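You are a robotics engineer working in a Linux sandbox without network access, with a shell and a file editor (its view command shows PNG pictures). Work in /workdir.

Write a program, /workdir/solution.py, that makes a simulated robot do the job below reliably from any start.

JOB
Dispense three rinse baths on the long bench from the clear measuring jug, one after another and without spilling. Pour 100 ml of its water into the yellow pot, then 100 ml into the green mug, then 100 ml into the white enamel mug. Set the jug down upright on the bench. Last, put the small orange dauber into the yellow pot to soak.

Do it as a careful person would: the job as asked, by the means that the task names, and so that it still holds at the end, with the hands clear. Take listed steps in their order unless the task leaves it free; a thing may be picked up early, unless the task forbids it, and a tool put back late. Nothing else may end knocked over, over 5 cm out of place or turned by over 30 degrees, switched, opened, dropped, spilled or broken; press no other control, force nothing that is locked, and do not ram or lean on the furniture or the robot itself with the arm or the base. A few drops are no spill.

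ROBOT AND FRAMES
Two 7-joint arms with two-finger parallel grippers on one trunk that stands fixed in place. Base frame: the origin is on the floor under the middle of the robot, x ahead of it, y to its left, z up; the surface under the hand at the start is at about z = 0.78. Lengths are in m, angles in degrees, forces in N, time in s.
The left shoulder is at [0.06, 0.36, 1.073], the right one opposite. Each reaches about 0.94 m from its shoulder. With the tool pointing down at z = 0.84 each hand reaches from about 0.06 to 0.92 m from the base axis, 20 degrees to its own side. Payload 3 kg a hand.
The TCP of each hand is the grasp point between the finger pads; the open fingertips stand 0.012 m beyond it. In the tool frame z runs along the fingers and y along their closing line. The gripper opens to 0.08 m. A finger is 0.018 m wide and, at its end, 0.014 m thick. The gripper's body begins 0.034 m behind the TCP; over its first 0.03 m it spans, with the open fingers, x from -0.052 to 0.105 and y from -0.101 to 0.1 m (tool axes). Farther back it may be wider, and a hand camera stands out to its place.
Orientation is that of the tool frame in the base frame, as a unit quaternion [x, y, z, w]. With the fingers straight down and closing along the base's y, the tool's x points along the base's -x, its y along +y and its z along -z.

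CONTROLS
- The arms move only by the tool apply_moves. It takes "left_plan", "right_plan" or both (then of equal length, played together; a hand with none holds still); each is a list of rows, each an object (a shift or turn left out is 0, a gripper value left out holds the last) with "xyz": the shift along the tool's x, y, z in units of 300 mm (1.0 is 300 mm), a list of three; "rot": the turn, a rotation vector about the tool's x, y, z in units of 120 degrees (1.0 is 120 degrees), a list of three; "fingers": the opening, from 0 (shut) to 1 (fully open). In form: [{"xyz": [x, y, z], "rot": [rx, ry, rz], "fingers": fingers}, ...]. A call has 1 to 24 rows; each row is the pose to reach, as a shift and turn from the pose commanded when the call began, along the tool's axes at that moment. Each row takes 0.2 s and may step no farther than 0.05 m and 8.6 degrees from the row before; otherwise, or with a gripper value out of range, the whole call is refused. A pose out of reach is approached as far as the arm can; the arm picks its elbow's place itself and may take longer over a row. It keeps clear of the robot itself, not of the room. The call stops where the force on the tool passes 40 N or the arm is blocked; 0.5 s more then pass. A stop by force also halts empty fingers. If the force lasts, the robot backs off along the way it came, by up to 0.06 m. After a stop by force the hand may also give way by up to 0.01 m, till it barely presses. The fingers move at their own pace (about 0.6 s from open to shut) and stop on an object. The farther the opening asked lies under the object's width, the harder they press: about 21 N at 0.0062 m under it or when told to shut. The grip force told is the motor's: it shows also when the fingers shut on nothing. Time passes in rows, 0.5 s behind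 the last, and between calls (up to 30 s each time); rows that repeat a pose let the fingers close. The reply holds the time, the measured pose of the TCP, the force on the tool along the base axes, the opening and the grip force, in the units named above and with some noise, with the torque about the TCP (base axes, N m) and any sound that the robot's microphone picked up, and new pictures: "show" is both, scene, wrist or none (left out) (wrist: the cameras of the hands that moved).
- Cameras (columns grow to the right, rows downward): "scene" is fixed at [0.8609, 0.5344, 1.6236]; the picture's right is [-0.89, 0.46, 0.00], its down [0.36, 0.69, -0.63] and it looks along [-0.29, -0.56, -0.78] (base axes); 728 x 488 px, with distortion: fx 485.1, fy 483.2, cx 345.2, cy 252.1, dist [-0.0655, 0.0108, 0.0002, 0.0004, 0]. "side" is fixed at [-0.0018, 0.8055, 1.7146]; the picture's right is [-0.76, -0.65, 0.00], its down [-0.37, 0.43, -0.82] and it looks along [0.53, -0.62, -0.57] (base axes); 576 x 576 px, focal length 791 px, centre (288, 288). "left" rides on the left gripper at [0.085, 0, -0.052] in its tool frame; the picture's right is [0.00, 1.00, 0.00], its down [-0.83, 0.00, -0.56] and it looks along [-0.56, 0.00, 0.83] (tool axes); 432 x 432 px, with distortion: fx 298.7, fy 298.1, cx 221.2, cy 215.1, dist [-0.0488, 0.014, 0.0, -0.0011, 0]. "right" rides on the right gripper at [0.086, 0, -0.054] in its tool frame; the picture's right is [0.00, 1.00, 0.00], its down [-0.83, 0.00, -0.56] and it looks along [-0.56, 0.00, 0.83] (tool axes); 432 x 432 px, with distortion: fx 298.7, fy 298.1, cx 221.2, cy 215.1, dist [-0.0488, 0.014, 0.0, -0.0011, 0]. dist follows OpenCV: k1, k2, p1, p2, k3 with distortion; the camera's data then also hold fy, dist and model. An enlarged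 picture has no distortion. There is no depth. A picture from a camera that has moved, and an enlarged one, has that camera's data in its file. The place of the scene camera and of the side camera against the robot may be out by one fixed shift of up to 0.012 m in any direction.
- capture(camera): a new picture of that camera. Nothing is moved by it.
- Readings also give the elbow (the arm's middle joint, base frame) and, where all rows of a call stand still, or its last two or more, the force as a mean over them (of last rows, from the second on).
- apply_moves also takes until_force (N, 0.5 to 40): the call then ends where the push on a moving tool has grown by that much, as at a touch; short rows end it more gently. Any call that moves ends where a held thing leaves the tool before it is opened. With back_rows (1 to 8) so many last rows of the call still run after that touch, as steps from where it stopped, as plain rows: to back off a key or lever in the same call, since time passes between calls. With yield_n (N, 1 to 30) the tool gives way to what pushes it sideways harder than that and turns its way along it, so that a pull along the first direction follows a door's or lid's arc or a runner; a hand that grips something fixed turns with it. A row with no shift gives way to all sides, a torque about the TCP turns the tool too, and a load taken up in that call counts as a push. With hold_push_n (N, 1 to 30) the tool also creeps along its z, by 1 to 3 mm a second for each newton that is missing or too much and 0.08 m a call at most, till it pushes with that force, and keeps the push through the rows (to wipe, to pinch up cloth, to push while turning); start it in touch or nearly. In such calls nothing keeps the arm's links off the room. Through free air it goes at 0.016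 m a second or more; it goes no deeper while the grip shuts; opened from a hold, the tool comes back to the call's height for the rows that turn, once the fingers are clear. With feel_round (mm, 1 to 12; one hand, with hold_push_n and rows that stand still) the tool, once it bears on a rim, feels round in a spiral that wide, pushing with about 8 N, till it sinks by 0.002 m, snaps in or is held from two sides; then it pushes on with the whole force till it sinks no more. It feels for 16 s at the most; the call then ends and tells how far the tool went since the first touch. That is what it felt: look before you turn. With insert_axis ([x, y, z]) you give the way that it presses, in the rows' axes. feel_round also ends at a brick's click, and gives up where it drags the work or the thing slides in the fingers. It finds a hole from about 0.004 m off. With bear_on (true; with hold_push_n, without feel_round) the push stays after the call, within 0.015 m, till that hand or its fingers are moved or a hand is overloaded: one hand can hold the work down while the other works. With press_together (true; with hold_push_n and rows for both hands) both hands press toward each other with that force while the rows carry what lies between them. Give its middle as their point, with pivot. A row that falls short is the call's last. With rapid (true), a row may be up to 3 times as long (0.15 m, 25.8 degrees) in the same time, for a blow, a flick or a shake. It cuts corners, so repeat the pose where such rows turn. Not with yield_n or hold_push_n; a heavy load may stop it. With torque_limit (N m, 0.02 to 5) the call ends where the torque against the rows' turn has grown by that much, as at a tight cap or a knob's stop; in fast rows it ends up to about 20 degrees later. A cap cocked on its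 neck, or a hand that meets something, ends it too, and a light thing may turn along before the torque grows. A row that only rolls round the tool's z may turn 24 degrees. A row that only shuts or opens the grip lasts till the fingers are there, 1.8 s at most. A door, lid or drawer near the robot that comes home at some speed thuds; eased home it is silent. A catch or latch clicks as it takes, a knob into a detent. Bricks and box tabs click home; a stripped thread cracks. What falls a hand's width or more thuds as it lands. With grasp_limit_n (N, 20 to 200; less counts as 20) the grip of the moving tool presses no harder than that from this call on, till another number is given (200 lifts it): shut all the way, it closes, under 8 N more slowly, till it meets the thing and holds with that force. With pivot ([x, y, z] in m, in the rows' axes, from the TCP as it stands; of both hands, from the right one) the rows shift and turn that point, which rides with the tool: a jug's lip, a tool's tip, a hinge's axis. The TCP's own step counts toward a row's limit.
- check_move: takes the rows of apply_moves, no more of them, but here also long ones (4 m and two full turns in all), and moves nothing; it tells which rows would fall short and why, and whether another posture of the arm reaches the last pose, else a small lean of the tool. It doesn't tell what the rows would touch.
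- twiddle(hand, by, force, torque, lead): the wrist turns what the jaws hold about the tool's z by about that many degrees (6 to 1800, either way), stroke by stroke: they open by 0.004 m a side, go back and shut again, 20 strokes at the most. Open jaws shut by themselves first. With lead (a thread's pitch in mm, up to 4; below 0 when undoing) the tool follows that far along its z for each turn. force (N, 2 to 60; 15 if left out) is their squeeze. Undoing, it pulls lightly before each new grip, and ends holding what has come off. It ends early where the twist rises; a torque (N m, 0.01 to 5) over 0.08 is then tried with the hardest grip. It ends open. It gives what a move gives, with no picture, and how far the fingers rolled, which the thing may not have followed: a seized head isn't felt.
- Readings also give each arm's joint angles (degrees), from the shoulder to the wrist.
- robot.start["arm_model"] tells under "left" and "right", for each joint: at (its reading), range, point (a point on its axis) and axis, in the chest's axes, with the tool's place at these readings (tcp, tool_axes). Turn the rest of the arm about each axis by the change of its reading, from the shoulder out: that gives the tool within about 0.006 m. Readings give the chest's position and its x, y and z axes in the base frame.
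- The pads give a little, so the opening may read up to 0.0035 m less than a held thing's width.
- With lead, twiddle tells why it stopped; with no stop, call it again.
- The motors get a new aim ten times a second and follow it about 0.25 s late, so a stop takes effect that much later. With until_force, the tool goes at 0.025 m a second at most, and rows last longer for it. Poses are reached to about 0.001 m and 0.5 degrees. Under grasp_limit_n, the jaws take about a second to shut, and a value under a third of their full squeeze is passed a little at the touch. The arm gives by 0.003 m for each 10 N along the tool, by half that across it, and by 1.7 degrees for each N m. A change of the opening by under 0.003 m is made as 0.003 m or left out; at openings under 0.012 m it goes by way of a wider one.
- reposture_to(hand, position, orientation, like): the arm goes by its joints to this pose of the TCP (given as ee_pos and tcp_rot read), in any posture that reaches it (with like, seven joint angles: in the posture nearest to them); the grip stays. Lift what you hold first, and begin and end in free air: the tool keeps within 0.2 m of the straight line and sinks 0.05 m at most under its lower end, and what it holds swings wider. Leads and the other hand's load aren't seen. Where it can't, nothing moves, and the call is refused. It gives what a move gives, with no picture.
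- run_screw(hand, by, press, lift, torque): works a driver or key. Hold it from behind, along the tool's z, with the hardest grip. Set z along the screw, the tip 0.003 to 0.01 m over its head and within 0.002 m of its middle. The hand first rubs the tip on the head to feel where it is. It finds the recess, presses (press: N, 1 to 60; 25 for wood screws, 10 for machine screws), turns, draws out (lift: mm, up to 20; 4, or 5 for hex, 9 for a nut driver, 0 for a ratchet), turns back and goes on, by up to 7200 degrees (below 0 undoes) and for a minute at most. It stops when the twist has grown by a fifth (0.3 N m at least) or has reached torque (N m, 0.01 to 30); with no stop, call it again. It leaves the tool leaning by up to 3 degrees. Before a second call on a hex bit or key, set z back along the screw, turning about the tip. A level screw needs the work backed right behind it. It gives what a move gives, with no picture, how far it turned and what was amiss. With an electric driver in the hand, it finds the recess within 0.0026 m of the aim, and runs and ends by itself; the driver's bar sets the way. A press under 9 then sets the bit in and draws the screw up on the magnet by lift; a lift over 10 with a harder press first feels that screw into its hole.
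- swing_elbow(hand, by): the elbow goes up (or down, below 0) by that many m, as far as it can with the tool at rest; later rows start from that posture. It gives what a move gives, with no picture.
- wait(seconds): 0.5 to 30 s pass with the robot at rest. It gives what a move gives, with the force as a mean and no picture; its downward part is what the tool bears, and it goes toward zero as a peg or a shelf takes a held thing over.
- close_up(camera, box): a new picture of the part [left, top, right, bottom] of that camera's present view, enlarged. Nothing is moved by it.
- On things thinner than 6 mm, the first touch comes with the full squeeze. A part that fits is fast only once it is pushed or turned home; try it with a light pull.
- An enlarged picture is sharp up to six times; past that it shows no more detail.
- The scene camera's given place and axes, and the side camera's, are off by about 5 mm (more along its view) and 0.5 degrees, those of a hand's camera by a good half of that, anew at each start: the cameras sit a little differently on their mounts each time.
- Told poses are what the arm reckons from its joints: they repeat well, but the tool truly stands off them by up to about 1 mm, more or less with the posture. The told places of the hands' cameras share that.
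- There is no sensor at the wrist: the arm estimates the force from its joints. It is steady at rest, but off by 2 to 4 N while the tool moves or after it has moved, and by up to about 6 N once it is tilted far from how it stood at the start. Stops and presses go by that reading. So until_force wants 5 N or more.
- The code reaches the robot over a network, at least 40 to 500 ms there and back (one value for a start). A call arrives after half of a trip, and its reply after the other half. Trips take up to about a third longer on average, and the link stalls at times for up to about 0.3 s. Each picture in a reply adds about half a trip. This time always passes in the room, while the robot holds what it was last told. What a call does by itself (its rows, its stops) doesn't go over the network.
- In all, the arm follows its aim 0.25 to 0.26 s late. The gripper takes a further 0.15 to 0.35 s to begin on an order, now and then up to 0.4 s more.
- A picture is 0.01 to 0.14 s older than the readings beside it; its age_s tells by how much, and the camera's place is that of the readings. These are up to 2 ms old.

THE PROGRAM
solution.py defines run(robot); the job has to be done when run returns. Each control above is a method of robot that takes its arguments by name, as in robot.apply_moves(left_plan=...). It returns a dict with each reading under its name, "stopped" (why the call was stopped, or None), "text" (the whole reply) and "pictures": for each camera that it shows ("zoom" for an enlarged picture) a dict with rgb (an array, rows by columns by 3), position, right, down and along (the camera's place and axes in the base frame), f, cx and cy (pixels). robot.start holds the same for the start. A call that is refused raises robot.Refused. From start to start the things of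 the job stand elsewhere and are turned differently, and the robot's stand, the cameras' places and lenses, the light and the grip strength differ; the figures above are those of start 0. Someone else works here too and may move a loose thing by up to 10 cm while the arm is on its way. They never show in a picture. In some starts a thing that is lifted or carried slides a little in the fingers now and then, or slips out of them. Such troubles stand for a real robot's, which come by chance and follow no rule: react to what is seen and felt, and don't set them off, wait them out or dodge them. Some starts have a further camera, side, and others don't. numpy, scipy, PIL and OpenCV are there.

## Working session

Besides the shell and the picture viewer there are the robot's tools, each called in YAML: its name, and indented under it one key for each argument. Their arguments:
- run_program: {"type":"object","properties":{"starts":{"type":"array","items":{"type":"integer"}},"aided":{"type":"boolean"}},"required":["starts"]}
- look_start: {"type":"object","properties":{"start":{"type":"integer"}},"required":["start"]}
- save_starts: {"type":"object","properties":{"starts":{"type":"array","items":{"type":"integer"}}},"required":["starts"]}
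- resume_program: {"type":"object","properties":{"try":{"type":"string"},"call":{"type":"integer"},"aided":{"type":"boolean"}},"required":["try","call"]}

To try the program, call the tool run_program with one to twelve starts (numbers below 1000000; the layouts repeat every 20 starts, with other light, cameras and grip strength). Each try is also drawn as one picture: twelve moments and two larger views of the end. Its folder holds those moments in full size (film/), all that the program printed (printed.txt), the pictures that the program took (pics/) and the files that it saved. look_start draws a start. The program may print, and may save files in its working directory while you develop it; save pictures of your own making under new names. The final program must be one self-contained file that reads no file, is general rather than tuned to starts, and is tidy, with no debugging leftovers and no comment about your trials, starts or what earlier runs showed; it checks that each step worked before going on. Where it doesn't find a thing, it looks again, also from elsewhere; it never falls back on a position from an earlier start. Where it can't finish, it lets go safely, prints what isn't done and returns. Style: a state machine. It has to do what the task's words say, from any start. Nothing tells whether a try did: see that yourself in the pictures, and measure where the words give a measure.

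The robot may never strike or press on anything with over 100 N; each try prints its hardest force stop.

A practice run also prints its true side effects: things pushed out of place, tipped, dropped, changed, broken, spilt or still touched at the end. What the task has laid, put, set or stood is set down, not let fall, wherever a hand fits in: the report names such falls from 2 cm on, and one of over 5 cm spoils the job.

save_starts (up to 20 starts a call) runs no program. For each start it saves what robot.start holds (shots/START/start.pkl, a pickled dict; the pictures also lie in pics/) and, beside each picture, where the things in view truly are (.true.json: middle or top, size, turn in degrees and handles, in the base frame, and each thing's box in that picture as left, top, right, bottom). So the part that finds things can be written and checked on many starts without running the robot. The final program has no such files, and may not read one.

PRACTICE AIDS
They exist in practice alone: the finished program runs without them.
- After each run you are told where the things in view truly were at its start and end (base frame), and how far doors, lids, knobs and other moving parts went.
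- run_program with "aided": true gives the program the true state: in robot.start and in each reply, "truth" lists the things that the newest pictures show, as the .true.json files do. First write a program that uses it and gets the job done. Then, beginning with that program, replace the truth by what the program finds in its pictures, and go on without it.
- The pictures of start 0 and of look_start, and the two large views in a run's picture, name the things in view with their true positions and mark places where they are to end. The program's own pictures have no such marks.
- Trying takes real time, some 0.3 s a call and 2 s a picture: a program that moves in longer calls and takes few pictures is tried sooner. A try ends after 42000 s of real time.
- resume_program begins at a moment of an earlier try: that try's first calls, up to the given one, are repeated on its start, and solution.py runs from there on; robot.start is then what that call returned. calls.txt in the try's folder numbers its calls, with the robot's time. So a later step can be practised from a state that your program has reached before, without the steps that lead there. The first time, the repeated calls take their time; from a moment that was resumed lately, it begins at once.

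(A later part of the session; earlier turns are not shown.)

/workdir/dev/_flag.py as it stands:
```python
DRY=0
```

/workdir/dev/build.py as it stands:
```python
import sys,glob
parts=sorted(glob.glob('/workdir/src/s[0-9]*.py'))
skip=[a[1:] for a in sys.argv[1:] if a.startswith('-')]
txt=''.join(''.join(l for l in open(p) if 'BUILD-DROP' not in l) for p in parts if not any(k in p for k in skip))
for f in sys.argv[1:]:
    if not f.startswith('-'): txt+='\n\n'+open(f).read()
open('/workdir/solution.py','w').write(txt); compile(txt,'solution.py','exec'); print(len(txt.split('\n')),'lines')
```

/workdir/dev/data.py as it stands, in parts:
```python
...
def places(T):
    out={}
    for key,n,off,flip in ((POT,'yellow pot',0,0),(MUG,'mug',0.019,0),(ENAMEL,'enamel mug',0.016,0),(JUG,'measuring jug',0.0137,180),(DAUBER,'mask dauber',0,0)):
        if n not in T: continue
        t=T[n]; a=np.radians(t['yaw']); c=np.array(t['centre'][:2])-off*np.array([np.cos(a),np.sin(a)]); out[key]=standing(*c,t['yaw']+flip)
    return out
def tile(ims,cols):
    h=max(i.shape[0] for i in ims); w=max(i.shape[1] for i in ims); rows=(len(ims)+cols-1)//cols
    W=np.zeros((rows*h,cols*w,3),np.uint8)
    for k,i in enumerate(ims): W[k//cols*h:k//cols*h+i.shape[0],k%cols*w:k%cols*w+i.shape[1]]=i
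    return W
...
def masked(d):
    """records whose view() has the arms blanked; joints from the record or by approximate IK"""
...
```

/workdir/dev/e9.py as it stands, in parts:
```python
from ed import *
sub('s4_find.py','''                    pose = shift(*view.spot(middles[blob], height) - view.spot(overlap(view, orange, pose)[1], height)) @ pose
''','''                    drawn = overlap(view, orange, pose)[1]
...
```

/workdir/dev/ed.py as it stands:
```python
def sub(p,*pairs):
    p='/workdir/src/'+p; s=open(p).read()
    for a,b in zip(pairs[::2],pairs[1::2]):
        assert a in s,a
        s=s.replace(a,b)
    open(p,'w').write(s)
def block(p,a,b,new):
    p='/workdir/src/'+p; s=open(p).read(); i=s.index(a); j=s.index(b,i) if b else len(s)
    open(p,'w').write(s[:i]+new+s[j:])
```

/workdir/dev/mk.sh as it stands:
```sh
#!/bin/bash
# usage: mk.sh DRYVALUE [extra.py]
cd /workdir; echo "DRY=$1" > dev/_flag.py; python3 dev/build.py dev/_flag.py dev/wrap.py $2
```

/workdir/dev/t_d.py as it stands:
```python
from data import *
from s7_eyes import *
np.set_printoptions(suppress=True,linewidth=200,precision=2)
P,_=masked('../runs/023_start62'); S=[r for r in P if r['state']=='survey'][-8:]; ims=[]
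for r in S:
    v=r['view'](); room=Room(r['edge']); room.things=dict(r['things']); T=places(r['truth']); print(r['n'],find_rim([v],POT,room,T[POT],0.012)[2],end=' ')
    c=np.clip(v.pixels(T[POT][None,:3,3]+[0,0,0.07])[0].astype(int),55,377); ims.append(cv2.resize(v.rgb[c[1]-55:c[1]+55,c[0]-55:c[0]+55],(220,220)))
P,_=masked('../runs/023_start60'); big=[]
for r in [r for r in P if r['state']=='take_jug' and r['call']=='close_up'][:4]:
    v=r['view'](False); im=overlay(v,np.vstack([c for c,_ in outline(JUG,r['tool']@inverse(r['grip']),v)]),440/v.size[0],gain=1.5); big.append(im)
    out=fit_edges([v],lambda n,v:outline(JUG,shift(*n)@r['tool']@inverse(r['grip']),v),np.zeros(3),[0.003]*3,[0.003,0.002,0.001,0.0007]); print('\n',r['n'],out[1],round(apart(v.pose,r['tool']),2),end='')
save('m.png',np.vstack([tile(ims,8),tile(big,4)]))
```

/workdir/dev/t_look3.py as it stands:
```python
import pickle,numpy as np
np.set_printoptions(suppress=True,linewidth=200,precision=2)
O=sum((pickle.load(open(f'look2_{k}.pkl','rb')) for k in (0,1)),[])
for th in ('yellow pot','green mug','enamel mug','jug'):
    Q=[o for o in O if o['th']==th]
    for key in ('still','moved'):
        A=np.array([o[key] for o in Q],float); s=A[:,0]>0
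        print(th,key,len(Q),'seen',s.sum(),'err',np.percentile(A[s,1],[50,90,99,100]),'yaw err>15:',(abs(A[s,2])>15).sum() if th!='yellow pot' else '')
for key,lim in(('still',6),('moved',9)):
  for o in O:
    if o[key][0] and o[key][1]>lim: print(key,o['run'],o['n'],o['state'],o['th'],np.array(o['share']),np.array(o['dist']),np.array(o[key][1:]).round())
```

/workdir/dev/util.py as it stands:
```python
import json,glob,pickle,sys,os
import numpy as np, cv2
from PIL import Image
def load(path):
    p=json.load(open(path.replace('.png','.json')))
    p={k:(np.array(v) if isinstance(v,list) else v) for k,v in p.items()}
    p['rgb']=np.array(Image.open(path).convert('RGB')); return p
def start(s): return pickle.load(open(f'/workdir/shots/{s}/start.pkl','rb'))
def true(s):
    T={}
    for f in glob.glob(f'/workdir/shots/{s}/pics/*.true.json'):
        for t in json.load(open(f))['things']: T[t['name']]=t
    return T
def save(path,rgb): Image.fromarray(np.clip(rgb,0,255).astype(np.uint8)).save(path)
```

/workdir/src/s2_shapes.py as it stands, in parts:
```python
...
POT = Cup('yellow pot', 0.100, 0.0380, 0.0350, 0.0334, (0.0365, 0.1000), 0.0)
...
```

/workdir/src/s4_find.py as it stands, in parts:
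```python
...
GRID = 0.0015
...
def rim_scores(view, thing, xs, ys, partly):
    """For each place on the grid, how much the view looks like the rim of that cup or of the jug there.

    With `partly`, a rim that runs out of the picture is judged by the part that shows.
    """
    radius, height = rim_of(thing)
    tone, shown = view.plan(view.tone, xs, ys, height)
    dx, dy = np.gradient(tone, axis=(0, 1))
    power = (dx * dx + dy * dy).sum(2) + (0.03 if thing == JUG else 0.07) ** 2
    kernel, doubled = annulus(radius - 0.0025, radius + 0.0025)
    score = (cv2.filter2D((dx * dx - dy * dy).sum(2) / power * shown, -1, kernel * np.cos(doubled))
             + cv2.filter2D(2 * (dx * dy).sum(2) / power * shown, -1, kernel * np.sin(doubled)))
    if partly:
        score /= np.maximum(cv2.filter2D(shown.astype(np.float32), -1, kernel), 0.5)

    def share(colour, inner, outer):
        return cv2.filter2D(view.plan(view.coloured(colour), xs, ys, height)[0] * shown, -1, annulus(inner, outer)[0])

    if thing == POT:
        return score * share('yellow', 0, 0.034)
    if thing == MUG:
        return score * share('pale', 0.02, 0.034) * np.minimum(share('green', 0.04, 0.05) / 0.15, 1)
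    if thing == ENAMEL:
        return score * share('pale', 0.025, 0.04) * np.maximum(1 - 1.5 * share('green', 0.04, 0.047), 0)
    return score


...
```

View /workdir/dev/m.png

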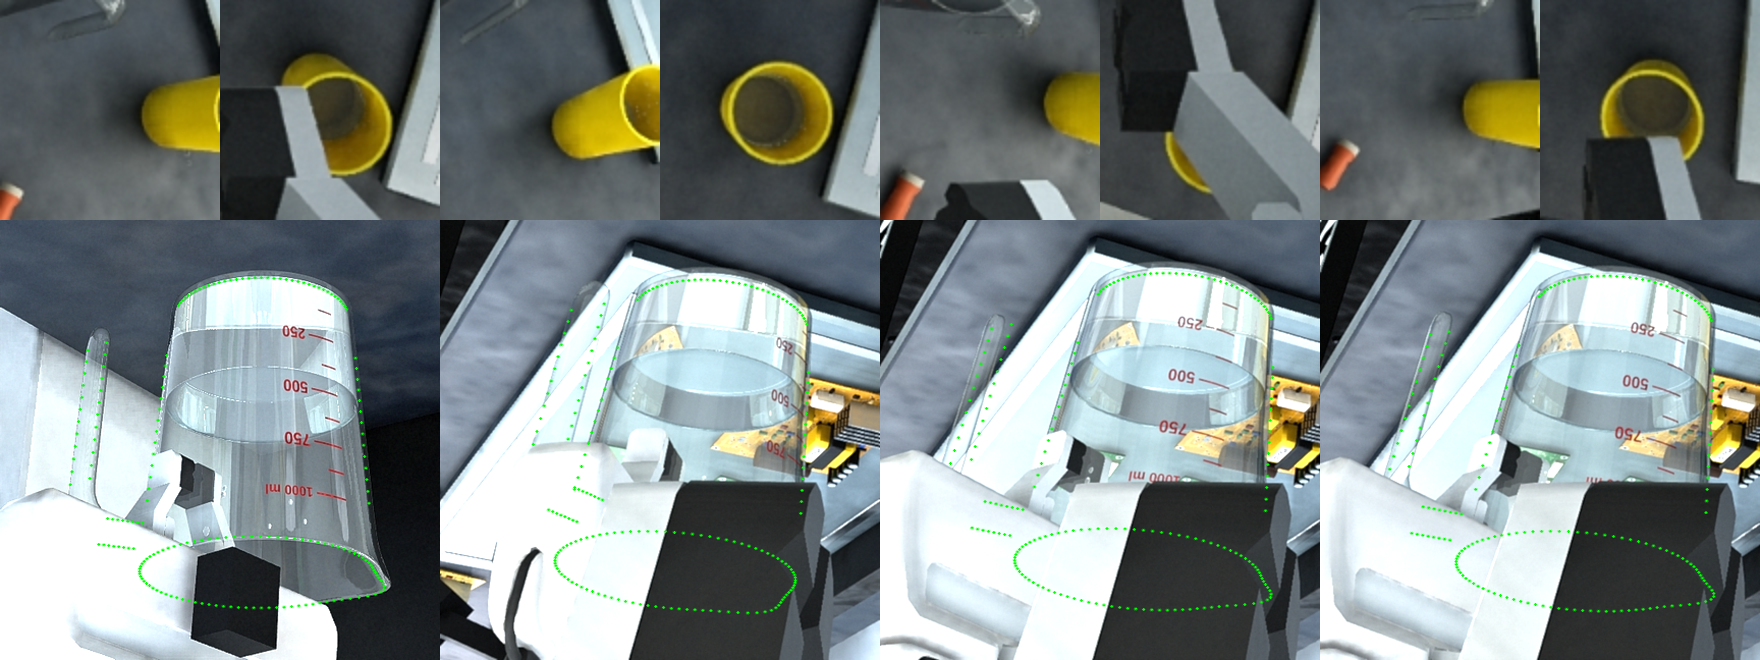

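```bash
cd /workdir/dev; python3 - <<'E'
from ed import *
sub('s4_find.py',"return score * share('yellow', 0, 0.034)","return score * np.minimum(share('yellow', 0.029, 0.037) / 0.85, 1)")
E
(python3 t_look2.py 0 023 & python3 t_look2.py 1 023; wait) 2>&1 | tail -5; python3 t_look3.py; python3 t_d.py | head -1; cat t_find2.py | head -30
```

```text
yellow pot still 119 seen 111 err [0.   1.3  2.63 2.99] yaw err>15: 
yellow pot moved 119 seen 103 err [ 3.41  9.21 12.34 12.46] yaw err>15: 
green mug still 119 seen 113 err [0.   0.   2.28 2.34] yaw err>15: 0
green mug moved 119 seen 107 err [1.54 2.69 4.22 4.61] yaw err>15: 1
enamel mug still 119 seen 112 err [0.   0.   1.68 2.69] yaw err>15: 0
enamel mug moved 119 seen 105 err [ 2.49  5.27 11.05 16.87] yaw err>15: 0
jug still 72 seen 70 err [0.   1.27 1.83 1.92] yaw err>15: 0
jug moved 72 seen 50 err [ 1.26  3.37 32.81 51.61] yaw err>15: 0
moved 023_start60 56 take_jug yellow pot [1. 0.] [0.92 0.39] [ 12. -74.  94.]
moved 023_start60 58 take_jug yellow pot [1. 0.] [0.92 0.31] [ 12. -74.  61.]
moved 023_start60 64 set_down yellow pot [1. 0.] [0.92 0.36] [ 12. -74.  48.]
moved 023_start60 66 set_down yellow pot [1. 0.] [0.92 0.38] [ 12. -74.  48.]
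moved 023_start60 68 take_jug yellow pot [1. 0.] [0.92 0.39] [ 12. -74.  45.]
moved 023_start60 70 take_jug yellow pot [1. 0.] [0.92 0.32] [ 12. -74.  68.]
moved 023_start60 76 pour yellow pot [1.   0.47] [0.92 0.33] [12. -0. 28.]
moved 023_start60 84 set_down yellow pot [1. 0.] [0.92 0.37] [ 12. -74.  95.]
moved 023_start60 86 set_down yellow pot [1. 0.] [0.92 0.38] [ 12. -74.  96.]
moved 023_start60 118 pour enamel mug [0.81 0.  ] [0.32 0.88] [17.  0. 27.]
moved 023_start60 150 soak jug [1.   0.25] [0.81 0.39] [52. -1. 65.]
moved 023_start62 16 fetch_jug yellow pot [1. 0.] [0.98 0.42] [  9. 175.  86.]
moved 023_start62 26 take_jug yellow pot [1. 0.] [0.98 0.38] [  9. 175.  54.]
moved 023_start62 60 set_down yellow pot [1. 0.] [0.98 0.34] [  9. 175.  62.]
moved 023_start62 76 survey enamel mug [1. 1.] [0.58 0.64] [11. -0. 31.]
moved 023_start65 84 soak jug [0.   0.61] [0.38 0.85] [13.  8. 35.]
73 [0.01] 74 [0.67] 75 [0.49] 76 [0.92] 77 [0.] 78 [0.01] 79 [0.] 80 [0.69] 
from data import *
from s4_find import *
def tool_of(st,k): return shift(*st[k+'_ee_pos'])@turn(*Rotation.from_quat(st[k+'_tcp_rot']).as_rotvec(degrees=True))
ims=[]; E=[]
for d in runs():
    s=int(d.split('start')[-1]); P=pics(d); pl=places(true(s)); st=start(s); room=Room(find_bench([View(st['pictures'][k]) for k in SIDES]))
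    M={k:calibrate(st['pictures'][k],tool_of(st,k)) for k in SIDES}
    mk=lambda:[View(p,M[n],n) for n,p in P[4:] if n in SIDES]+[View(st['pictures'][k],M[k],k) for k in SIDES]
    V=mk(); S=fit_swivels(V,pl); M={k:M[k]@S[k] for k in M}; V=mk()
    E.append([[1000*(fit_standing([v],th,pl[th])[0]-pl[th])[:2,3] for th in (*CUPS,JUG)] for v in V[:4]])
    yaw=find_yaw(V[:2],MUG,*pl[MUG][:2,3])
    if abs(wrapped(yaw-heading(pl[MUG])))>6:
        a=np.radians(np.linspace(70,0,8)); line=np.stack([0.047+0.029*np.cos(a),0*a,0.052+0.035*np.sin(a)],1)
        for v in V[:2]:
            im=overlay(v,carried(pl[MUG],line),3); im=overlay(v,carried(standing(*pl[MUG][:2,3],yaw),line),3,(255,0,0),im=im); u=(v.pixels(pl[MUG][:3,3]+[0,0,0.06])*3).astype(int)
            ims.append(np.pad(im,((200,200),(200,200),(0,0)))[u[1]+20:u[1]+380,u[0]+20:u[0]+380])
E=np.array(E); print('mean by view,thing'); print(np.round(np.median(E,0),1).reshape(4,-1)); print('sd'); print(np.round(E.std(0),1).reshape(4,-1)); print('sd of common part',np.round(E.mean(2).std(0),1).ravel())
save('m.png',tile(ims,4))
```

```bash
cd /workdir/dev; cat > t_pot.py <<'E'
from data import *
from s7_eyes import *
np.set_printoptions(suppress=True,linewidth=200,precision=2)
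for d in sorted(d for d in glob.glob('../runs/023_start*') if os.path.exists(d+'/rec.pkl')):
    P,_=masked(d); out=[]
    for r in [r for r in P if r['call']=='capture'][::4]:
        v=r['view'](); T=places(r['truth']); e=r['edge']
        xs,ys=np.arange(e,e+0.55,GRID),np.arange(-0.45,0.45,GRID); sc=rim_scores(v,POT,xs,ys,False); dist=np.hypot(xs[:,None]-T[POT][0,3],ys-T[POT][1,3])
        out.append((sc[dist<0.015].max(),sc[dist>0.03].max()))
    out=np.array(out); print(d[-7:],'true',np.percentile(out[:,0],[10,25,50,90]),'false',np.percentile(out[:,1],[50,90,100]))
E
python3 t_pot.py
```

```text
start60 true [0.   0.09 0.62 0.88] false [0.28 0.32 0.38]
start62 true [-0.    0.    0.01  0.62] false [0.21 0.26 0.32]
start63 true [0.58 0.75 0.81 0.93] false [0.31 0.33 0.46]
start65 true [0.   0.11 0.85 0.91] false [0.26 0.29 0.3 ]
start71 true [0.   0.   0.37 0.66] false [0.14 0.27 0.28]
```

```bash
cd /workdir; cat dev/x_lay.py; for s in 0 12 14 3 7; do echo "-- $s"; cat runs/022_start$s/printed.txt | cut -c1-110; done; bash dev/mk.sh 1 dev/x_lay.py
```

```text
# dev test: lay the dauber down first, then let the state machine put it into the pot
_survey=Job.survey
def survey(self):
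    r=_survey(self)
    if CTX.get('laid'): return r
    CTX['laid']=1; self.due=[]; self.jug_down=True
    self.take_dauber(); arm=self.arm; c=self.room.things[DAUBER][:3,3]; goals=[]; costs=[]
    rng=np.random.default_rng(int(c[0]*1000))
    for yaw in range(0,360,30):
        for lean in (40,-40):
            for dx in (0,0.03,0.06):
                d=standing(*c[:2],yaw)@shift(dx)@turn(y=lean); d=shift(z=BENCH_Z+0.004-carried(d,DAUBER_HULL)[:,2].min())@d; tool=d@turn(z=-heading(self.grip)+180)@self.grip
                if carried(tool,hand_hull(0.04))[:,2].min()>BENCH_Z+0.005: goals.append(tool); costs.append(dx*30+rng.uniform(0,3))
    ch=arm.choose([down_to(g) for g in goals],np.array(costs),hull=hand_hull(0.054),without=(DAUBER,),margin=0.01); g=goals[ch[0]]
    arm.glide(shift(z=HOVER)@g,ch[1]); arm.glide(g,step=0.02); self.let_go(0.04); log('LAID')
    return State.RECOVER
Job.survey=survey
-- 0
TAKE_DAUBER: stopped in row 9 (right hand): the held thing left the tool; the commanded pose is now the measur
CHECK: the dauber does not show in the pot
SURVEY: cannot find the dauber
Not done: soaking the dauber
-- 12
TAKE_DAUBER: things have moved near the dauber
TAKE_DAUBER: things have moved near the dauber
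TAKE_DAUBER: things have moved near the dauber
TAKE_DAUBER: things have moved near the dauber
CHECK: the dauber does not show in the pot
SURVEY: cannot find the dauber
Not done: soaking the dauber
-- 14
TAKE_DAUBER: things have moved near the dauber
TAKE_DAUBER: things have moved near the dauber
TAKE_DAUBER: things have moved near the dauber
TAKE_DAUBER: things have moved near the dauber
TAKE_DAUBER: things have moved near the dauber
TAKE_DAUBER: things have moved near the dauber
TAKE_DAUBER: things have moved near the dauber
TAKE_DAUBER: things have moved near the dauber
TAKE_DAUBER: things have moved near the dauber
TAKE_DAUBER: things have moved near the dauber
Not done: soaking the dauber
-- 3
CHECK: the dauber does not show in the pot
SURVEY: cannot find the dauber
Not done: soaking the dauber
-- 7
TAKE_DAUBER: things have moved near the dauber
TAKE_DAUBER: things have moved near the dauber
TAKE_DAUBER: things have moved near the dauber
TAKE_DAUBER: things have moved near the dauber
TAKE_DAUBER: things have moved near the dauber
TAKE_DAUBER: things have moved near the dauber
TAKE_DAUBER: things have moved near the dauber
TAKE_DAUBER: things have moved near the dauber
TAKE_DAUBER: things have moved near the dauber
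TAKE_DAUBER: things have moved near the dauber
Not done: soaking the dauber
1676 lines
```

```bash
cd /workdir; grep -c . solution.py; grep -n '^DRY' solution.py; tail -3 solution.py | cut -c1-100; ls runs | tail -2; grep -n "0.029, 0.037\|dose_tilts" solution.py
```

```text
1394
1555:DRY=1
    arm.glide(shift(z=HOVER)@g,ch[1]); arm.glide(g,step=0.02); self.let_go(0.04); log('LAID')
    return State.RECOVER
Job.survey=survey
023_start70
023_start71
593:        return score * np.minimum(share('yellow', 0.029, 0.037) / 0.85, 1)
1296:    def dose_tilts(self):
1411:            self.tipped, self.blind = self.dose_tilts(), []
```

run_program:
  starts: [12,14,7,3]
  aided: true

```text
start 12: the program ran to its end; ended at 205 s after 94 calls; force stops 0; side effects: none; picture: runs/024_start12/film.png
truly, at the start (base frame, m): measuring jug middle [0.853, 0.205, 0.852], turned 49.0 degrees; yellow pot middle [0.77, -0.049, 0.83], turned 150.0 degrees; mug middle [0.575, -0.093, 0.827], turned 67.0 degrees; enamel mug middle [0.678, 0.139, 0.82], turned -104.0 degrees; long bench top top [0.71, 0.0, 0.78], turned 180.0 degrees; mask dauber middle [0.614, -0.201, 0.807], turned 77.0 degrees
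truly, at the end (base frame, m): measuring jug middle [0.853, 0.205, 0.852], turned 49.0 degrees; yellow pot middle [0.77, -0.049, 0.83], turned 148.0 degrees; mug middle [0.575, -0.093, 0.827], turned 67.0 degrees; enamel mug middle [0.678, 0.139, 0.82], turned -104.0 degrees; long bench top top [0.71, 0.0, 0.78], turned 180.0 degrees; mask dauber middle [0.77, -0.049, 0.795], turned -44.0 degrees

start 14: the program ran to its end; ended at 194 s after 91 calls; force stops 0; side effects: none; picture: runs/024_start14/film.png
truly, at the start (base frame, m): measuring jug middle [0.781, 0.196, 0.852], turned -137.0 degrees; yellow pot middle [0.626, -0.167, 0.83], turned 130.0 degrees; mug middle [0.681, -0.029, 0.827], turned -1.0 degrees; enamel mug middle [0.572, 0.168, 0.82], turned 30.0 degrees; long bench top top [0.66, 0.05, 0.78], turned -180.0 degrees; mask dauber middle [0.767, -0.153, 0.807], turned -161.0 degrees
truly, at the end (base frame, m): measuring jug middle [0.781, 0.196, 0.852], turned -137.0 degrees; yellow pot middle [0.627, -0.165, 0.83], turned 131.0 degrees; mug middle [0.681, -0.029, 0.827], turned -1.0 degrees; enamel mug middle [0.572, 0.168, 0.82], turned 30.0 degrees; long bench top top [0.66, 0.05, 0.78], turned -180.0 degrees; mask dauber middle [0.624, -0.168, 0.795], turned -148.0 degrees

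start 7: the program ran to its end; ended at 193 s after 94 calls; force stops 0; side effects: none; picture: runs/024_start7/film.png
truly, at the start (base frame, m): measuring jug middle [0.78, -0.026, 0.852], turned -137.0 degrees; yellow pot middle [0.569, -0.182, 0.83], turned -106.0 degrees; mug middle [0.568, 0.027, 0.827], turned 68.0 degrees; enamel mug middle [0.58, 0.207, 0.82], turned -76.0 degrees; long bench top top [0.66, 0.05, 0.78], turned -180.0 degrees; mask dauber middle [0.622, -0.078, 0.807], turned -51.0 degrees; power board middle [0.74, -0.48, 0.813], turned -87.0 degrees
truly, at the end (base frame, m): measuring jug middle [0.78, -0.026, 0.852], turned -137.0 degrees; yellow pot middle [0.569, -0.182, 0.83], turned -106.0 degrees; mug middle [0.568, 0.027, 0.827], turned 68.0 degrees; enamel mug middle [0.58, 0.207, 0.82], turned -76.0 degrees; long bench top top [0.66, 0.05, 0.78], turned -180.0 degrees; mask dauber middle [0.57, -0.181, 0.795], turned -5.0 degrees

start 3: the program ran to its end; ended at 187 s after 92 calls; force stops 0; side effects: none; picture: runs/024_start3/film.png
truly, at the start (base frame, m): measuring jug middle [0.724, 0.238, 0.852], turned 15.0 degrees; yellow pot middle [0.68, -0.04, 0.83], turned -2.0 degrees; mug middle [0.45, -0.107, 0.827], turned 166.0 degrees; enamel mug middle [0.463, 0.24, 0.82], turned -141.0 degrees; long bench top top [0.61, 0.05, 0.78], turned -180.0 degrees; mask dauber middle [0.723, 0.054, 0.807], turned -32.0 degrees
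truly, at the end (base frame, m): measuring jug middle [0.724, 0.238, 0.852], turned 15.0 degrees; yellow pot middle [0.68, -0.04, 0.83], turned -3.0 degrees; mug middle [0.45, -0.107, 0.827], turned 166.0 degrees; enamel mug middle [0.463, 0.24, 0.82], turned -141.0 degrees; long bench top top [0.61, 0.05, 0.78], turned -180.0 degrees; mask dauber middle [0.679, -0.042, 0.795], turned -148.0 degrees
```

```bash
cd /workdir; python3 dev/build.py; awk 'length>120' solution.py | wc -l; grep -n -i 'truth\|open(\|pickle\|DRY=' solution.py; cp solution.py dev/final_v1.py; md5sum solution.py
```

```text
1553 lines
0
6b76fc6c86cfda90f93c5f5fc94a9af9  solution.py
```

run_program:
  starts: [100,101,108,109,113,116]

```text
start 100: the program ran to its end; ended at 573 s after 314 calls; force stops 0; side effects: none; picture: runs/025_start100/film.png
truly, at the start (base frame, m): measuring jug middle [0.768, 0.112, 0.852], turned -80.0 degrees; yellow pot middle [0.719, -0.147, 0.83], turned 74.0 degrees; mug middle [0.507, 0.027, 0.827], turned -19.0 degrees; enamel mug middle [0.572, 0.166, 0.82], turned 1.0 degrees; long bench top top [0.66, 0.05, 0.78], turned 180.0 degrees; mask dauber middle [0.639, -0.093, 0.807], turned -153.0 degrees; power board middle [0.74, -0.48, 0.813], turned -87.0 degrees
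truly, at the end (base frame, m): measuring jug middle [0.742, 0.052, 0.852], turned -145.0 degrees; yellow pot middle [0.718, -0.146, 0.83], turned 74.0 degrees; mug middle [0.507, 0.027, 0.827], turned -19.0 degrees; enamel mug middle [0.571, 0.167, 0.82], turned 1.0 degrees; long bench top top [0.66, 0.05, 0.78], turned 180.0 degrees; mask dauber middle [0.714, -0.15, 0.815], turned 45.0 degrees
yellow pot: 96 ml
green mug: 101 ml
enamel mug: 103 ml

start 101: the program ran to its end; ended at 377 s after 215 calls; force stops 0; side effects: none; picture: runs/025_start101/film.png
truly, at the start (base frame, m): measuring jug middle [0.738, 0.084, 0.852], turned -1.0 degrees; yellow pot middle [0.484, -0.199, 0.83], turned -54.0 degrees; mug middle [0.667, -0.092, 0.827], turned 124.0 degrees; enamel mug middle [0.554, 0.148, 0.82], turned -51.0 degrees; long bench top top [0.56, -0.05, 0.78], turned 180.0 degrees; mask dauber middle [0.472, -0.102, 0.807], turned 120.0 degrees
truly, at the end (base frame, m): measuring jug middle [0.688, 0.067, 0.852], turned 30.0 degrees; yellow pot middle [0.484, -0.202, 0.83], turned -53.0 degrees; mug middle [0.667, -0.092, 0.827], turned 124.0 degrees; enamel mug middle [0.554, 0.148, 0.82], turned -51.0 degrees; long bench top top [0.56, -0.05, 0.78], turned 180.0 degrees; mask dauber middle [0.486, -0.204, 0.815], turned -1.0 degrees
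yellow pot: 95 ml
green mug: 95 ml
enamel mug: 98 ml

start 108: the program ran to its end; ended at 564 s after 301 calls; force stops 0; side effects: none; picture: runs/025_start108/film.png
truly, at the start (base frame, m): measuring jug middle [0.816, 0.267, 0.852], turned 68.0 degrees; yellow pot middle [0.656, -0.202, 0.83], turned -12.0 degrees; mug middle [0.833, 0.066, 0.827], turned -56.0 degrees; enamel mug middle [0.567, 0.212, 0.82], turned 148.0 degrees; long bench top top [0.66, 0.05, 0.78], turned -180.0 degrees; mask dauber middle [0.703, -0.053, 0.807], turned 158.0 degrees; power board middle [0.74, -0.48, 0.813], turned -87.0 degrees
truly, at the end (base frame, m): measuring jug middle [0.533, 0.054, 0.852], turned -144.0 degrees; yellow pot middle [0.653, -0.202, 0.83], turned -11.0 degrees; mug middle [0.833, 0.066, 0.827], turned -56.0 degrees; enamel mug middle [0.567, 0.212, 0.82], turned 147.0 degrees; long bench top top [0.66, 0.05, 0.78], turned -180.0 degrees; mask dauber middle [0.649, -0.202, 0.816], turned -155.0 degrees
TAKE_JUG: the jug slid in the fingers
yellow pot: 99 ml
green mug: 106 ml
enamel mug: 94 ml

start 109: the program ran to its end; ended at 380 s after 220 calls; force stops 0; side effects: none; picture: runs/025_start109/film.png
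truly, at the start (base frame, m): measuring jug middle [0.812, 0.105, 0.852], turned 33.0 degrees; yellow pot middle [0.758, -0.224, 0.83], turned -48.0 degrees; mug middle [0.51, -0.069, 0.827], turned 174.0 degrees; enamel mug middle [0.55, 0.208, 0.82], turned -127.0 degrees; long bench top top [0.66, 0.05, 0.78], turned -180.0 degrees; mask dauber middle [0.836, -0.105, 0.807], turned -155.0 degrees
truly, at the end (base frame, m): measuring jug middle [0.684, 0.082, 0.852], turned -148.0 degrees; yellow pot middle [0.76, -0.224, 0.83], turned -49.0 degrees; mug middle [0.51, -0.069, 0.827], turned 174.0 degrees; enamel mug middle [0.55, 0.208, 0.82], turned -127.0 degrees; long bench top top [0.66, 0.05, 0.78], turned -180.0 degrees; mask dauber middle [0.76, -0.23, 0.816], turned 98.0 degrees
yellow pot: 99 ml
green mug: 99 ml
enamel mug: 102 ml

start 113: the program ran to its end; ended at 367 s after 227 calls; force stops 0; side effects: spilled 9 ml or g; something was spilt; picture: runs/025_start113/film.png
truly, at the start (base frame, m): measuring jug middle [0.802, 0.116, 0.852], turned 104.0 degrees; yellow pot middle [0.824, -0.217, 0.83], turned -103.0 degrees; mug middle [0.513, -0.03, 0.827], turned -105.0 degrees; enamel mug middle [0.5, 0.193, 0.82], turned 100.0 degrees; long bench top top [0.66, 0.05, 0.78], turned -180.0 degrees; mask dauber middle [0.619, -0.05, 0.807], turned 92.0 degrees
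truly, at the end (base frame, m): measuring jug middle [0.674, 0.119, 0.852], turned -105.0 degrees; yellow pot middle [0.833, -0.207, 0.83], turned -97.0 degrees; mug middle [0.512, -0.024, 0.827], turned -105.0 degrees; enamel mug middle [0.496, 0.199, 0.82], turned 101.0 degrees; long bench top top [0.66, 0.05, 0.78], turned -180.0 degrees; mask dauber middle [0.831, -0.209, 0.804], turned 60.0 degrees
yellow pot: 100 ml
green mug: 100 ml
enamel mug: 100 ml

start 116: the program ran to its end; ended at 377 s after 216 calls; force stops 0; side effects: none; picture: runs/025_start116/film.png
truly, at the start (base frame, m): measuring jug middle [0.839, 0.174, 0.852], turned 55.0 degrees; yellow pot middle [0.599, -0.106, 0.83], turned -72.0 degrees; mug middle [0.813, -0.03, 0.827], turned -17.0 degrees; enamel mug middle [0.59, 0.182, 0.82], turned 100.0 degrees; long bench top top [0.66, 0.05, 0.78], turned 180.0 degrees; mask dauber middle [0.682, 0.043, 0.807], turned -89.0 degrees
truly, at the end (base frame, m): measuring jug middle [0.526, 0.03, 0.852], turned 176.0 degrees; yellow pot middle [0.598, -0.105, 0.83], turned -72.0 degrees; mug middle [0.813, -0.029, 0.827], turned -17.0 degrees; enamel mug middle [0.589, 0.182, 0.82], turned 100.0 degrees; long bench top top [0.66, 0.05, 0.78], turned 180.0 degrees; mask dauber middle [0.602, -0.102, 0.814], turned -134.0 degrees
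yellow pot: 95 ml
green mug: 98 ml
enamel mug: 96 ml
```

View /workdir/runs/025_start113/film.png

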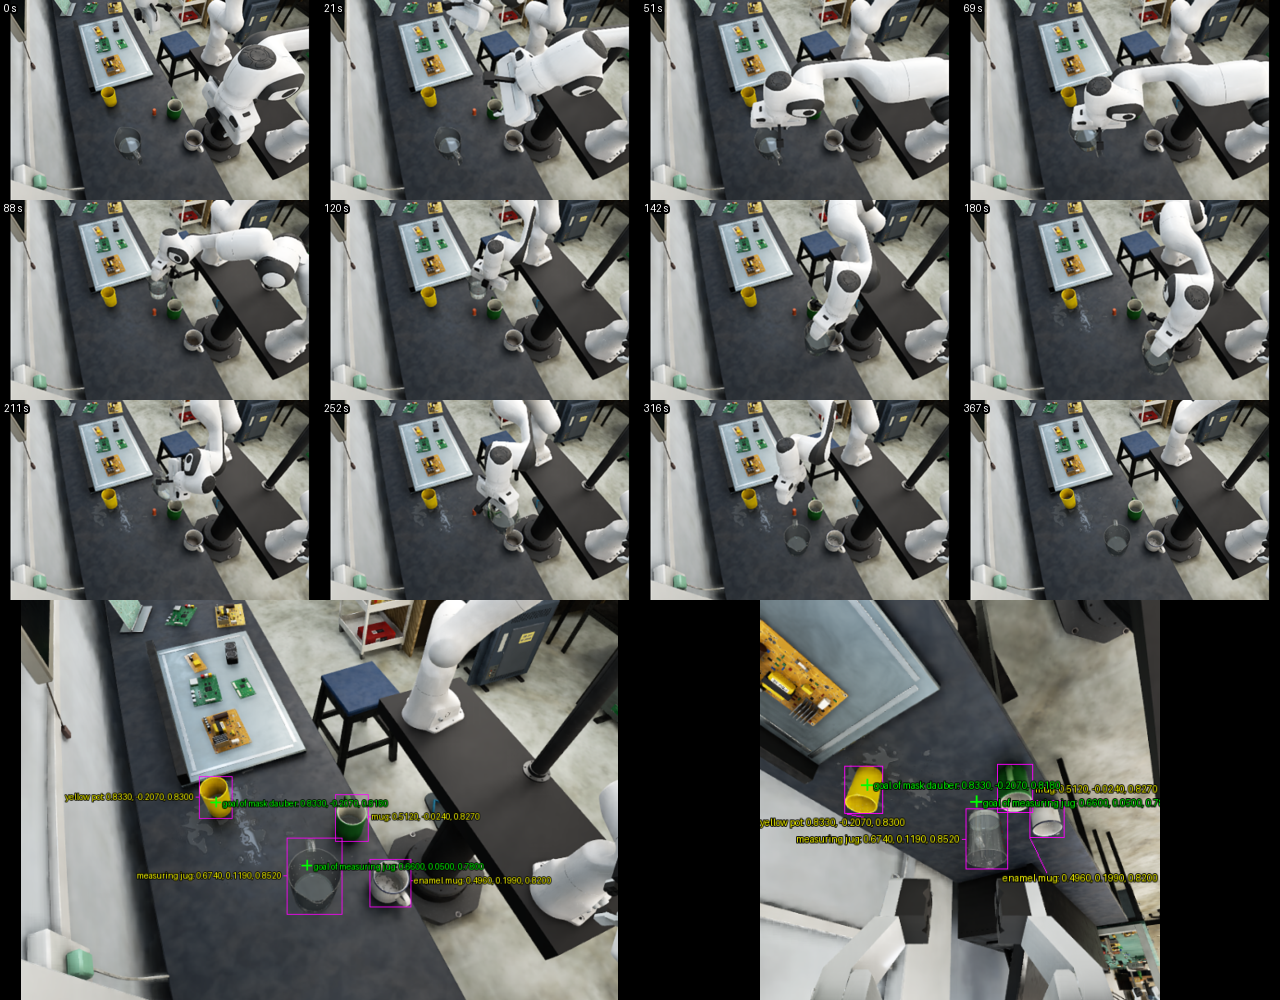

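```bash
cd /workdir; ls runs/025_start113/pics | grep png | tr '\n' ' '; awk '{printf "%s:%s:%s ",$1,$2,substr($4,1,5)}' runs/025_start113/calls.txt | cut -c1-3800
```

```text
000_left.png 000_right.png 000_scene.png 000_side.png 011_left.png 012_right.png 023_left.png 024_right.png 029_left.png 030_right.png 034_left.png 035_right.png 042_right.png 043_zoom.png 048_left.png 049_right.png 059_left.png 060_right.png 068_left.png 069_right.png 073_left.png 074_right.png 081_left.png 082_zoom.png 087_left.png 088_zoom.png 092_left.png 093_zoom.png 100_left.png 101_right.png 102_left.png 103_zoom.png 106_left.png 107_right.png 118_left.png 119_zoom.png 123_left.png 124_zoom.png 129_left.png 130_zoom.png 134_left.png 135_zoom.png 140_left.png 141_right.png 142_left.png 143_zoom.png 146_left.png 147_right.png 156_left.png 157_zoom.png 161_left.png 162_zoom.png 166_left.png 168_zoom.png 172_left.png 173_zoom.png 177_left.png 178_right.png 179_left.png 181_zoom.png 184_left.png 185_right.png 193_left.png 194_zoom.png 199_left.png 200_zoom.png 204_left.png 205_zoom.png 209_left.png 210_zoom.png 215_left.png 216_right.png 224_left.png 225_right.png 229_left.png 230_right.png 233_left.png 234_right.png 243_left.png 244_right.png 247_left.png 248_right.png 258_left.png 259_right.png 260_right.png 1:0.6:check 2:5.4:apply 3:10.2:apply 4:10.3:check 5:15.1:apply 6:19.9:apply 7:21.1:wait 8:21.1:captu 9:21.3:captu 10:24.5:check 11:28.4:apply 12:32.1:apply 13:32.3:check 14:36.1:apply 15:40.0:apply 16:41.1:wait 17:41.2:captu 18:41.4:captu 19:45.7:check 20:50.5:apply 21:51.6:wait 22:51.7:captu 23:51.9:captu 24:54.8:apply 25:55.9:wait 26:56.0:captu 27:56.2:captu 28:62.5:apply 29:63.7:apply 30:64.8:wait 31:69.1:apply 32:69.2:captu 33:69.3:close 34:70.3:check 35:75.3:apply 36:76.4:wait 37:76.5:captu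 38:76.7:captu 39:79.2:apply 40:82.6:apply 41:86.0:apply 42:87.2:apply 43:88.3:wait 44:90.9:apply 45:92.0:wait 46:92.1:captu 47:92.3:captu 48:96.7:check 49:100.1:apply 50:103.7:apply 51:107.5:apply 52:108.6:wait 53:108.7:captu 54:109.0:captu 55:112.0:apply 56:113.1:wait 57:113.2:captu 58:113.4:captu 59:120.0:apply 60:121.2:apply 61:122.3:wait 62:126.5:apply 63:126.6:captu 64:126.8:close 65:127.8:check 66:132.8:apply 67:134.8:wait 68:134.9:captu 69:135.1:close 70:136.6:check 71:138.3:apply 72:140.4:wait 73:140.5:captu 74:140.7:close 75:142.2:check 76:145.6:apply 77:149.1:apply 78:150.2:wait 79:150.3:captu 80:150.5:captu 81:151.3:captu 82:151.5:close 83:155.8:apply 84:157.0:wait 85:157.1:captu 86:157.2:captu 87:159.9:apply 88:165.3:apply 89:169.5:apply 90:170.2:check 91:174.0:apply 92:178.0:apply 93:180.1:wait 94:180.2:captu 95:180.4:close 96:181.7:check 97:183.2:apply 98:185.3:wait 99:185.5:captu 100:185.6:close 101:187.1:check 102:188.7:apply 103:190.8:wait 104:190.9:captu 105:191.1:close 106:192.3:check 107:193.9:apply 108:196.0:wait 109:196.1:captu 110:196.2:close 111:197.1:check 112:200.9:apply 113:202.0:wait 114:202.1:captu 115:202.3:captu 116:202.9:captu 117:203.1:close 118:207.8:apply 119:208.9:wait 120:209.0:captu 121:209.1:captu 122:211.5:apply 123:216.9:apply 124:221.2:apply 125:221.7:check 126:226.7:apply 127:228.8:wait 128:228.9:captu 129:229.1:close 130:230.0:check 131:231.6:apply 132:233.7:wait 133:233.8:captu 134:234.0:close 135:235.1:check 136:236.5:apply 137:238.6:wait 138:238.7:captu 139:238.9:close 140:239.7:check 141:241.3:apply 142:243.4:wait 143:243.5:captu 144:243.7:close 145:244.4:check 146:249.6:apply 147:250.7:wait 148:250.8:captu 149:250.9:captu 150:251.6:captu 151:251.8:close 152:256.1:apply 153:257.2:wait 154:257.3:captu 155:257.5:captu 156:259.8:apply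 157:265.2:apply 158:269.5:apply 159:270.0:check 160:275.4:apply 161:277.5:wait 162:277.6:captu 163:277.7:close 164:278.7:check 165:280.3:apply 166:282.4:wait 167:282.5:captu 168:282.7:close 169:283.6:check 170:285.2:apply 171:287.3:wait 172:287.4:captu 173:287.6:close 174:288.5:check 175:290.5:apply 176:292.6:wait 177:292.7:captu 178:292.8:close 179:293.5:check 180:295.7:apply 181:296.8:wait 182:296.9:captu 183:297.1:captu 184:299.3:apply 185:302.7:apply 186:304.8:apply 187:306.0:apply 188:307.1:wait 189:309.7:apply 190:310.8:wait 191:310.9:captu 192:311.1:captu 193:315.9:apply 194:317.0:wait 195:317.1:captu 196:317.2:captu 197:319.8:apply 198:320.9:wait 199:321.0:captu 200:321.2:captu 201:327.3:apply 202:328.7:apply 203:329.8:wait 204:334.4:apply 205:334.8:check 206:338.4:apply 207:339.5:wait 208:339.6:captu 209:339.8:captu 210:341.7:apply 211:342.8:wait 212:342.9:captu 213:343.1:captu 214:347.2:apply 215:350.8:apply 216:352.0:apply 217:353.1:wait 218:355.7:apply 219:355.9:check 220:357.7:apply 221:358.8:wait 222:358.9:captu 223:359.1:captu 224:359.9:captu 225:360.1:check 226:363.3:apply 227:366.5:apply 
```

```bash
cd /workdir/dev; cat > t_m.py <<'E'
from data import *
d=sys.argv[1]; names=sys.argv[4:]; S=int(sys.argv[2]); ims=[]
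for n in names:
    f=glob.glob(f'../runs/{d}/pics/{n}_*.png')[0]; im=cv2.resize(np.clip(load(f)['rgb']*1.25,0,255).astype(np.uint8),(S,S),interpolation=cv2.INTER_AREA); cv2.putText(im,n,(5,20),0,0.7,(255,255,0),2); ims.append(im)
save('m.png',tile(ims,int(sys.argv[3])))
E
python3 t_m.py 025_start113 400 4 043 082 088 093 103 106 107 119 124 143 146 157
```

```text
(no output)
```

View /workdir/dev/m.png

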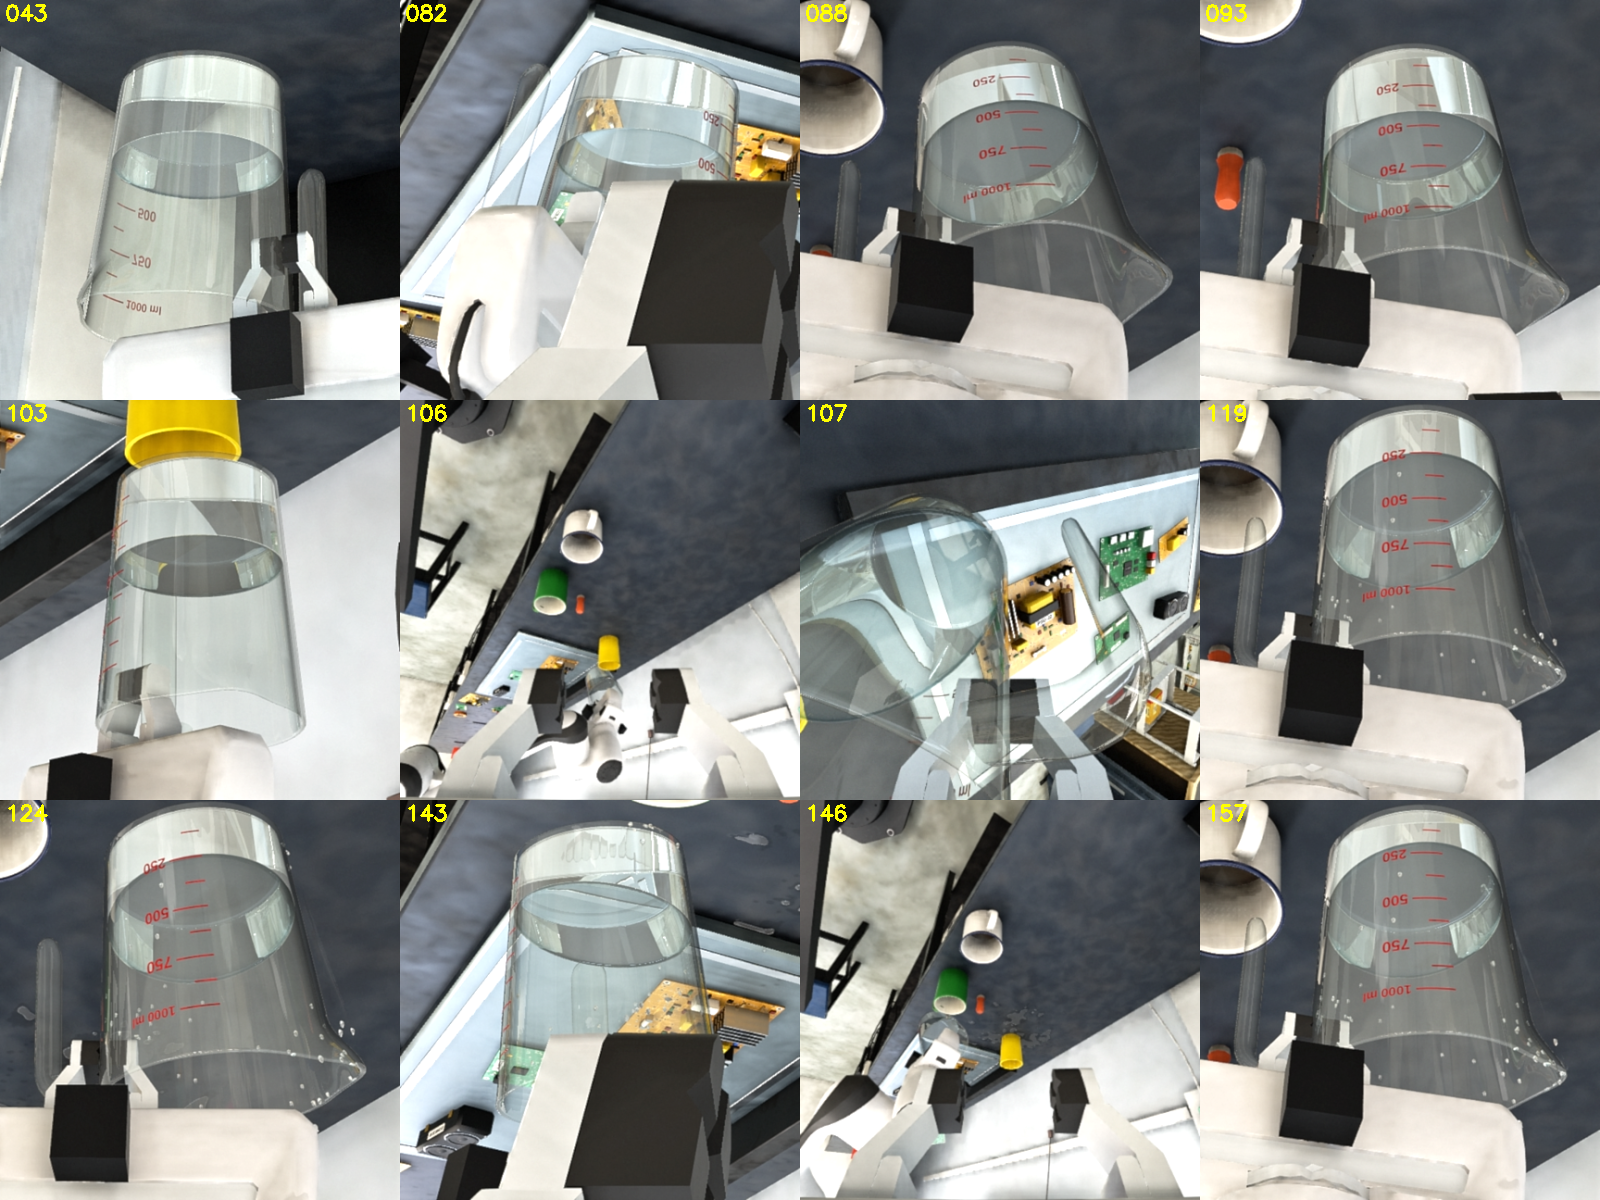

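save_starts:
  starts: [100,101,108,109,113,116]

```text
shots/100: start.pkl, pics/000_scene.true.json, pics/000_right.true.json, pics/000_left.true.json, pics/000_side.true.json
shots/101: start.pkl, pics/000_scene.true.json, pics/000_right.true.json, pics/000_left.true.json, pics/000_side.true.json
shots/108: start.pkl, pics/000_scene.true.json, pics/000_right.true.json, pics/000_left.true.json, pics/000_side.true.json
shots/109: start.pkl, pics/000_scene.true.json, pics/000_right.true.json, pics/000_left.true.json, pics/000_side.true.json
shots/113: start.pkl, pics/000_scene.true.json, pics/000_right.true.json, pics/000_left.true.json, pics/000_side.true.json
shots/116: start.pkl, pics/000_scene.true.json, pics/000_right.true.json, pics/000_left.true.json, pics/000_side.true.json
```

```bash
cd /workdir/dev; cat ../runs/025_start113/pics/119_zoom.json | tr -d ' \n' | cut -c1-600; echo; cat t_dbg.py | head -60; python3 t_m.py 025_start113 432 4 074 101 107 141 147 178 185 216
```

```text
{"position":[0.3434,0.5209,1.2797],"right":[0.8472,0.5313,0.0018],"down":[0.326,-0.5227,0.7877],"along":[0.4195,-0.6668,-0.616],"f":860.1,"cx":96.4,"cy":277.8,"age_s":0.024}

from t_plan import *
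np.set_printoptions(suppress=True,linewidth=200,precision=3)
def fakegrasp(self,arm,thing,grip,long_way):
    if self.arm not in (None,arm): self.park(self.arm)
    self.arm=arm; g=self.room.things[thing]@grip; arm.glide(shift(z=HOVER)@g,long_way); arm.glide(g); arm.glide(shift(z=CARRY)@g); self.held,self.grip=thing,grip; arm.opening=0.02
    log.append(f'{arm.side[0]}:{thing}'+('%.0f'%np.degrees(np.arctan2(grip[1,3],grip[0,3])) if thing==JUG else '')+(f'[lean{180-tilt(g):.0f} z{grip[2,3]:.3f} gap{self.room.gap(carried(g,DAUBER_HAND["hull"]),(DAUBER,)).min():.3f}]' if thing==DAUBER else ''))
Job.grasp=fakegrasp
Job.look=lambda self:THINGS; Job.follow_slide=lambda self:True
def play(self,poses,*a,**k): b=self.after(np.asarray(poses)); self.pose,self.joints=b.pose,b.joints; self.measured=self.pose
Arm.play=play; Arm.rest=lambda s,t:None
def gauge(self):
    g,c=gauging_poses(self.room,self.grip,self.other(self.arm).pose); ok=self.travel(self.arm,g,c,**laden(self.grip))
    k=np.abs(g-self.arm.pose).sum((1,2)).argmin(); log.append('g%.1f/%.1f'%(c[k],c.min()) if ok else 'NOGAUGE')
    self.volume=self.volume or 400
    if self.tipped is not None: self.volume-=100; self.due.pop(0); self.tipped=None; pass
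    return State.POUR if self.due else State.SET_DOWN
Job.gauge=gauge; Job.check=lambda s:State.DONE
lg=Job.let_go
def let_go(self,o):
    log.append('down(%.2f %.2f %d)'%(*self.room.things[JUG][:2,3],heading(self.room.things[JUG])) if self.held==JUG else 'drop %.3f'%(carried(self.arm.pose@inverse(self.grip),DAUBER_HULL)[:,2].min()-0.787)); lg(self,o)
Job.let_go=let_go
SS=[int(a) for a in __import__("os").environ.get("SS","").split()] or range(20)
rng=np.random.default_rng(int(sys.argv[1]) if len(sys.argv)>1 else 0)
for s in SS:
    job=mkjob(s); log=[]; state=State.TAKE_JUG; t=time.process_time()
    if len(sys.argv)>1:
        while True:
            th=THINGS[rng.integers(5)]; a=rng.uniform(0,360); P=shift(*ring(rng.uniform(0.05,0.1),0,a)[0])@job.room.things[th]@turn(z=rng.uniform(-30,30))
            if job.room.gap(P[None,:3,3]+[0,0,0.01],(th,))[0]>{JUG:0.1,DAUBER:0.025}.get(th,0.06) and P[0,3]>job.room.edge+0.04: break
        job.room.things[th]=P; log.append(f'moved {th} {P[:2,3]}')
    try:
        for k in range(25):
            if state is State.DONE: break
            state=getattr(job,state.name.lower())()
    except Failure as f: log.append(f'FAIL {f}')
    print(s,' '.join(log)[:260],'t%.0f'%(time.process_time()-t))
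```

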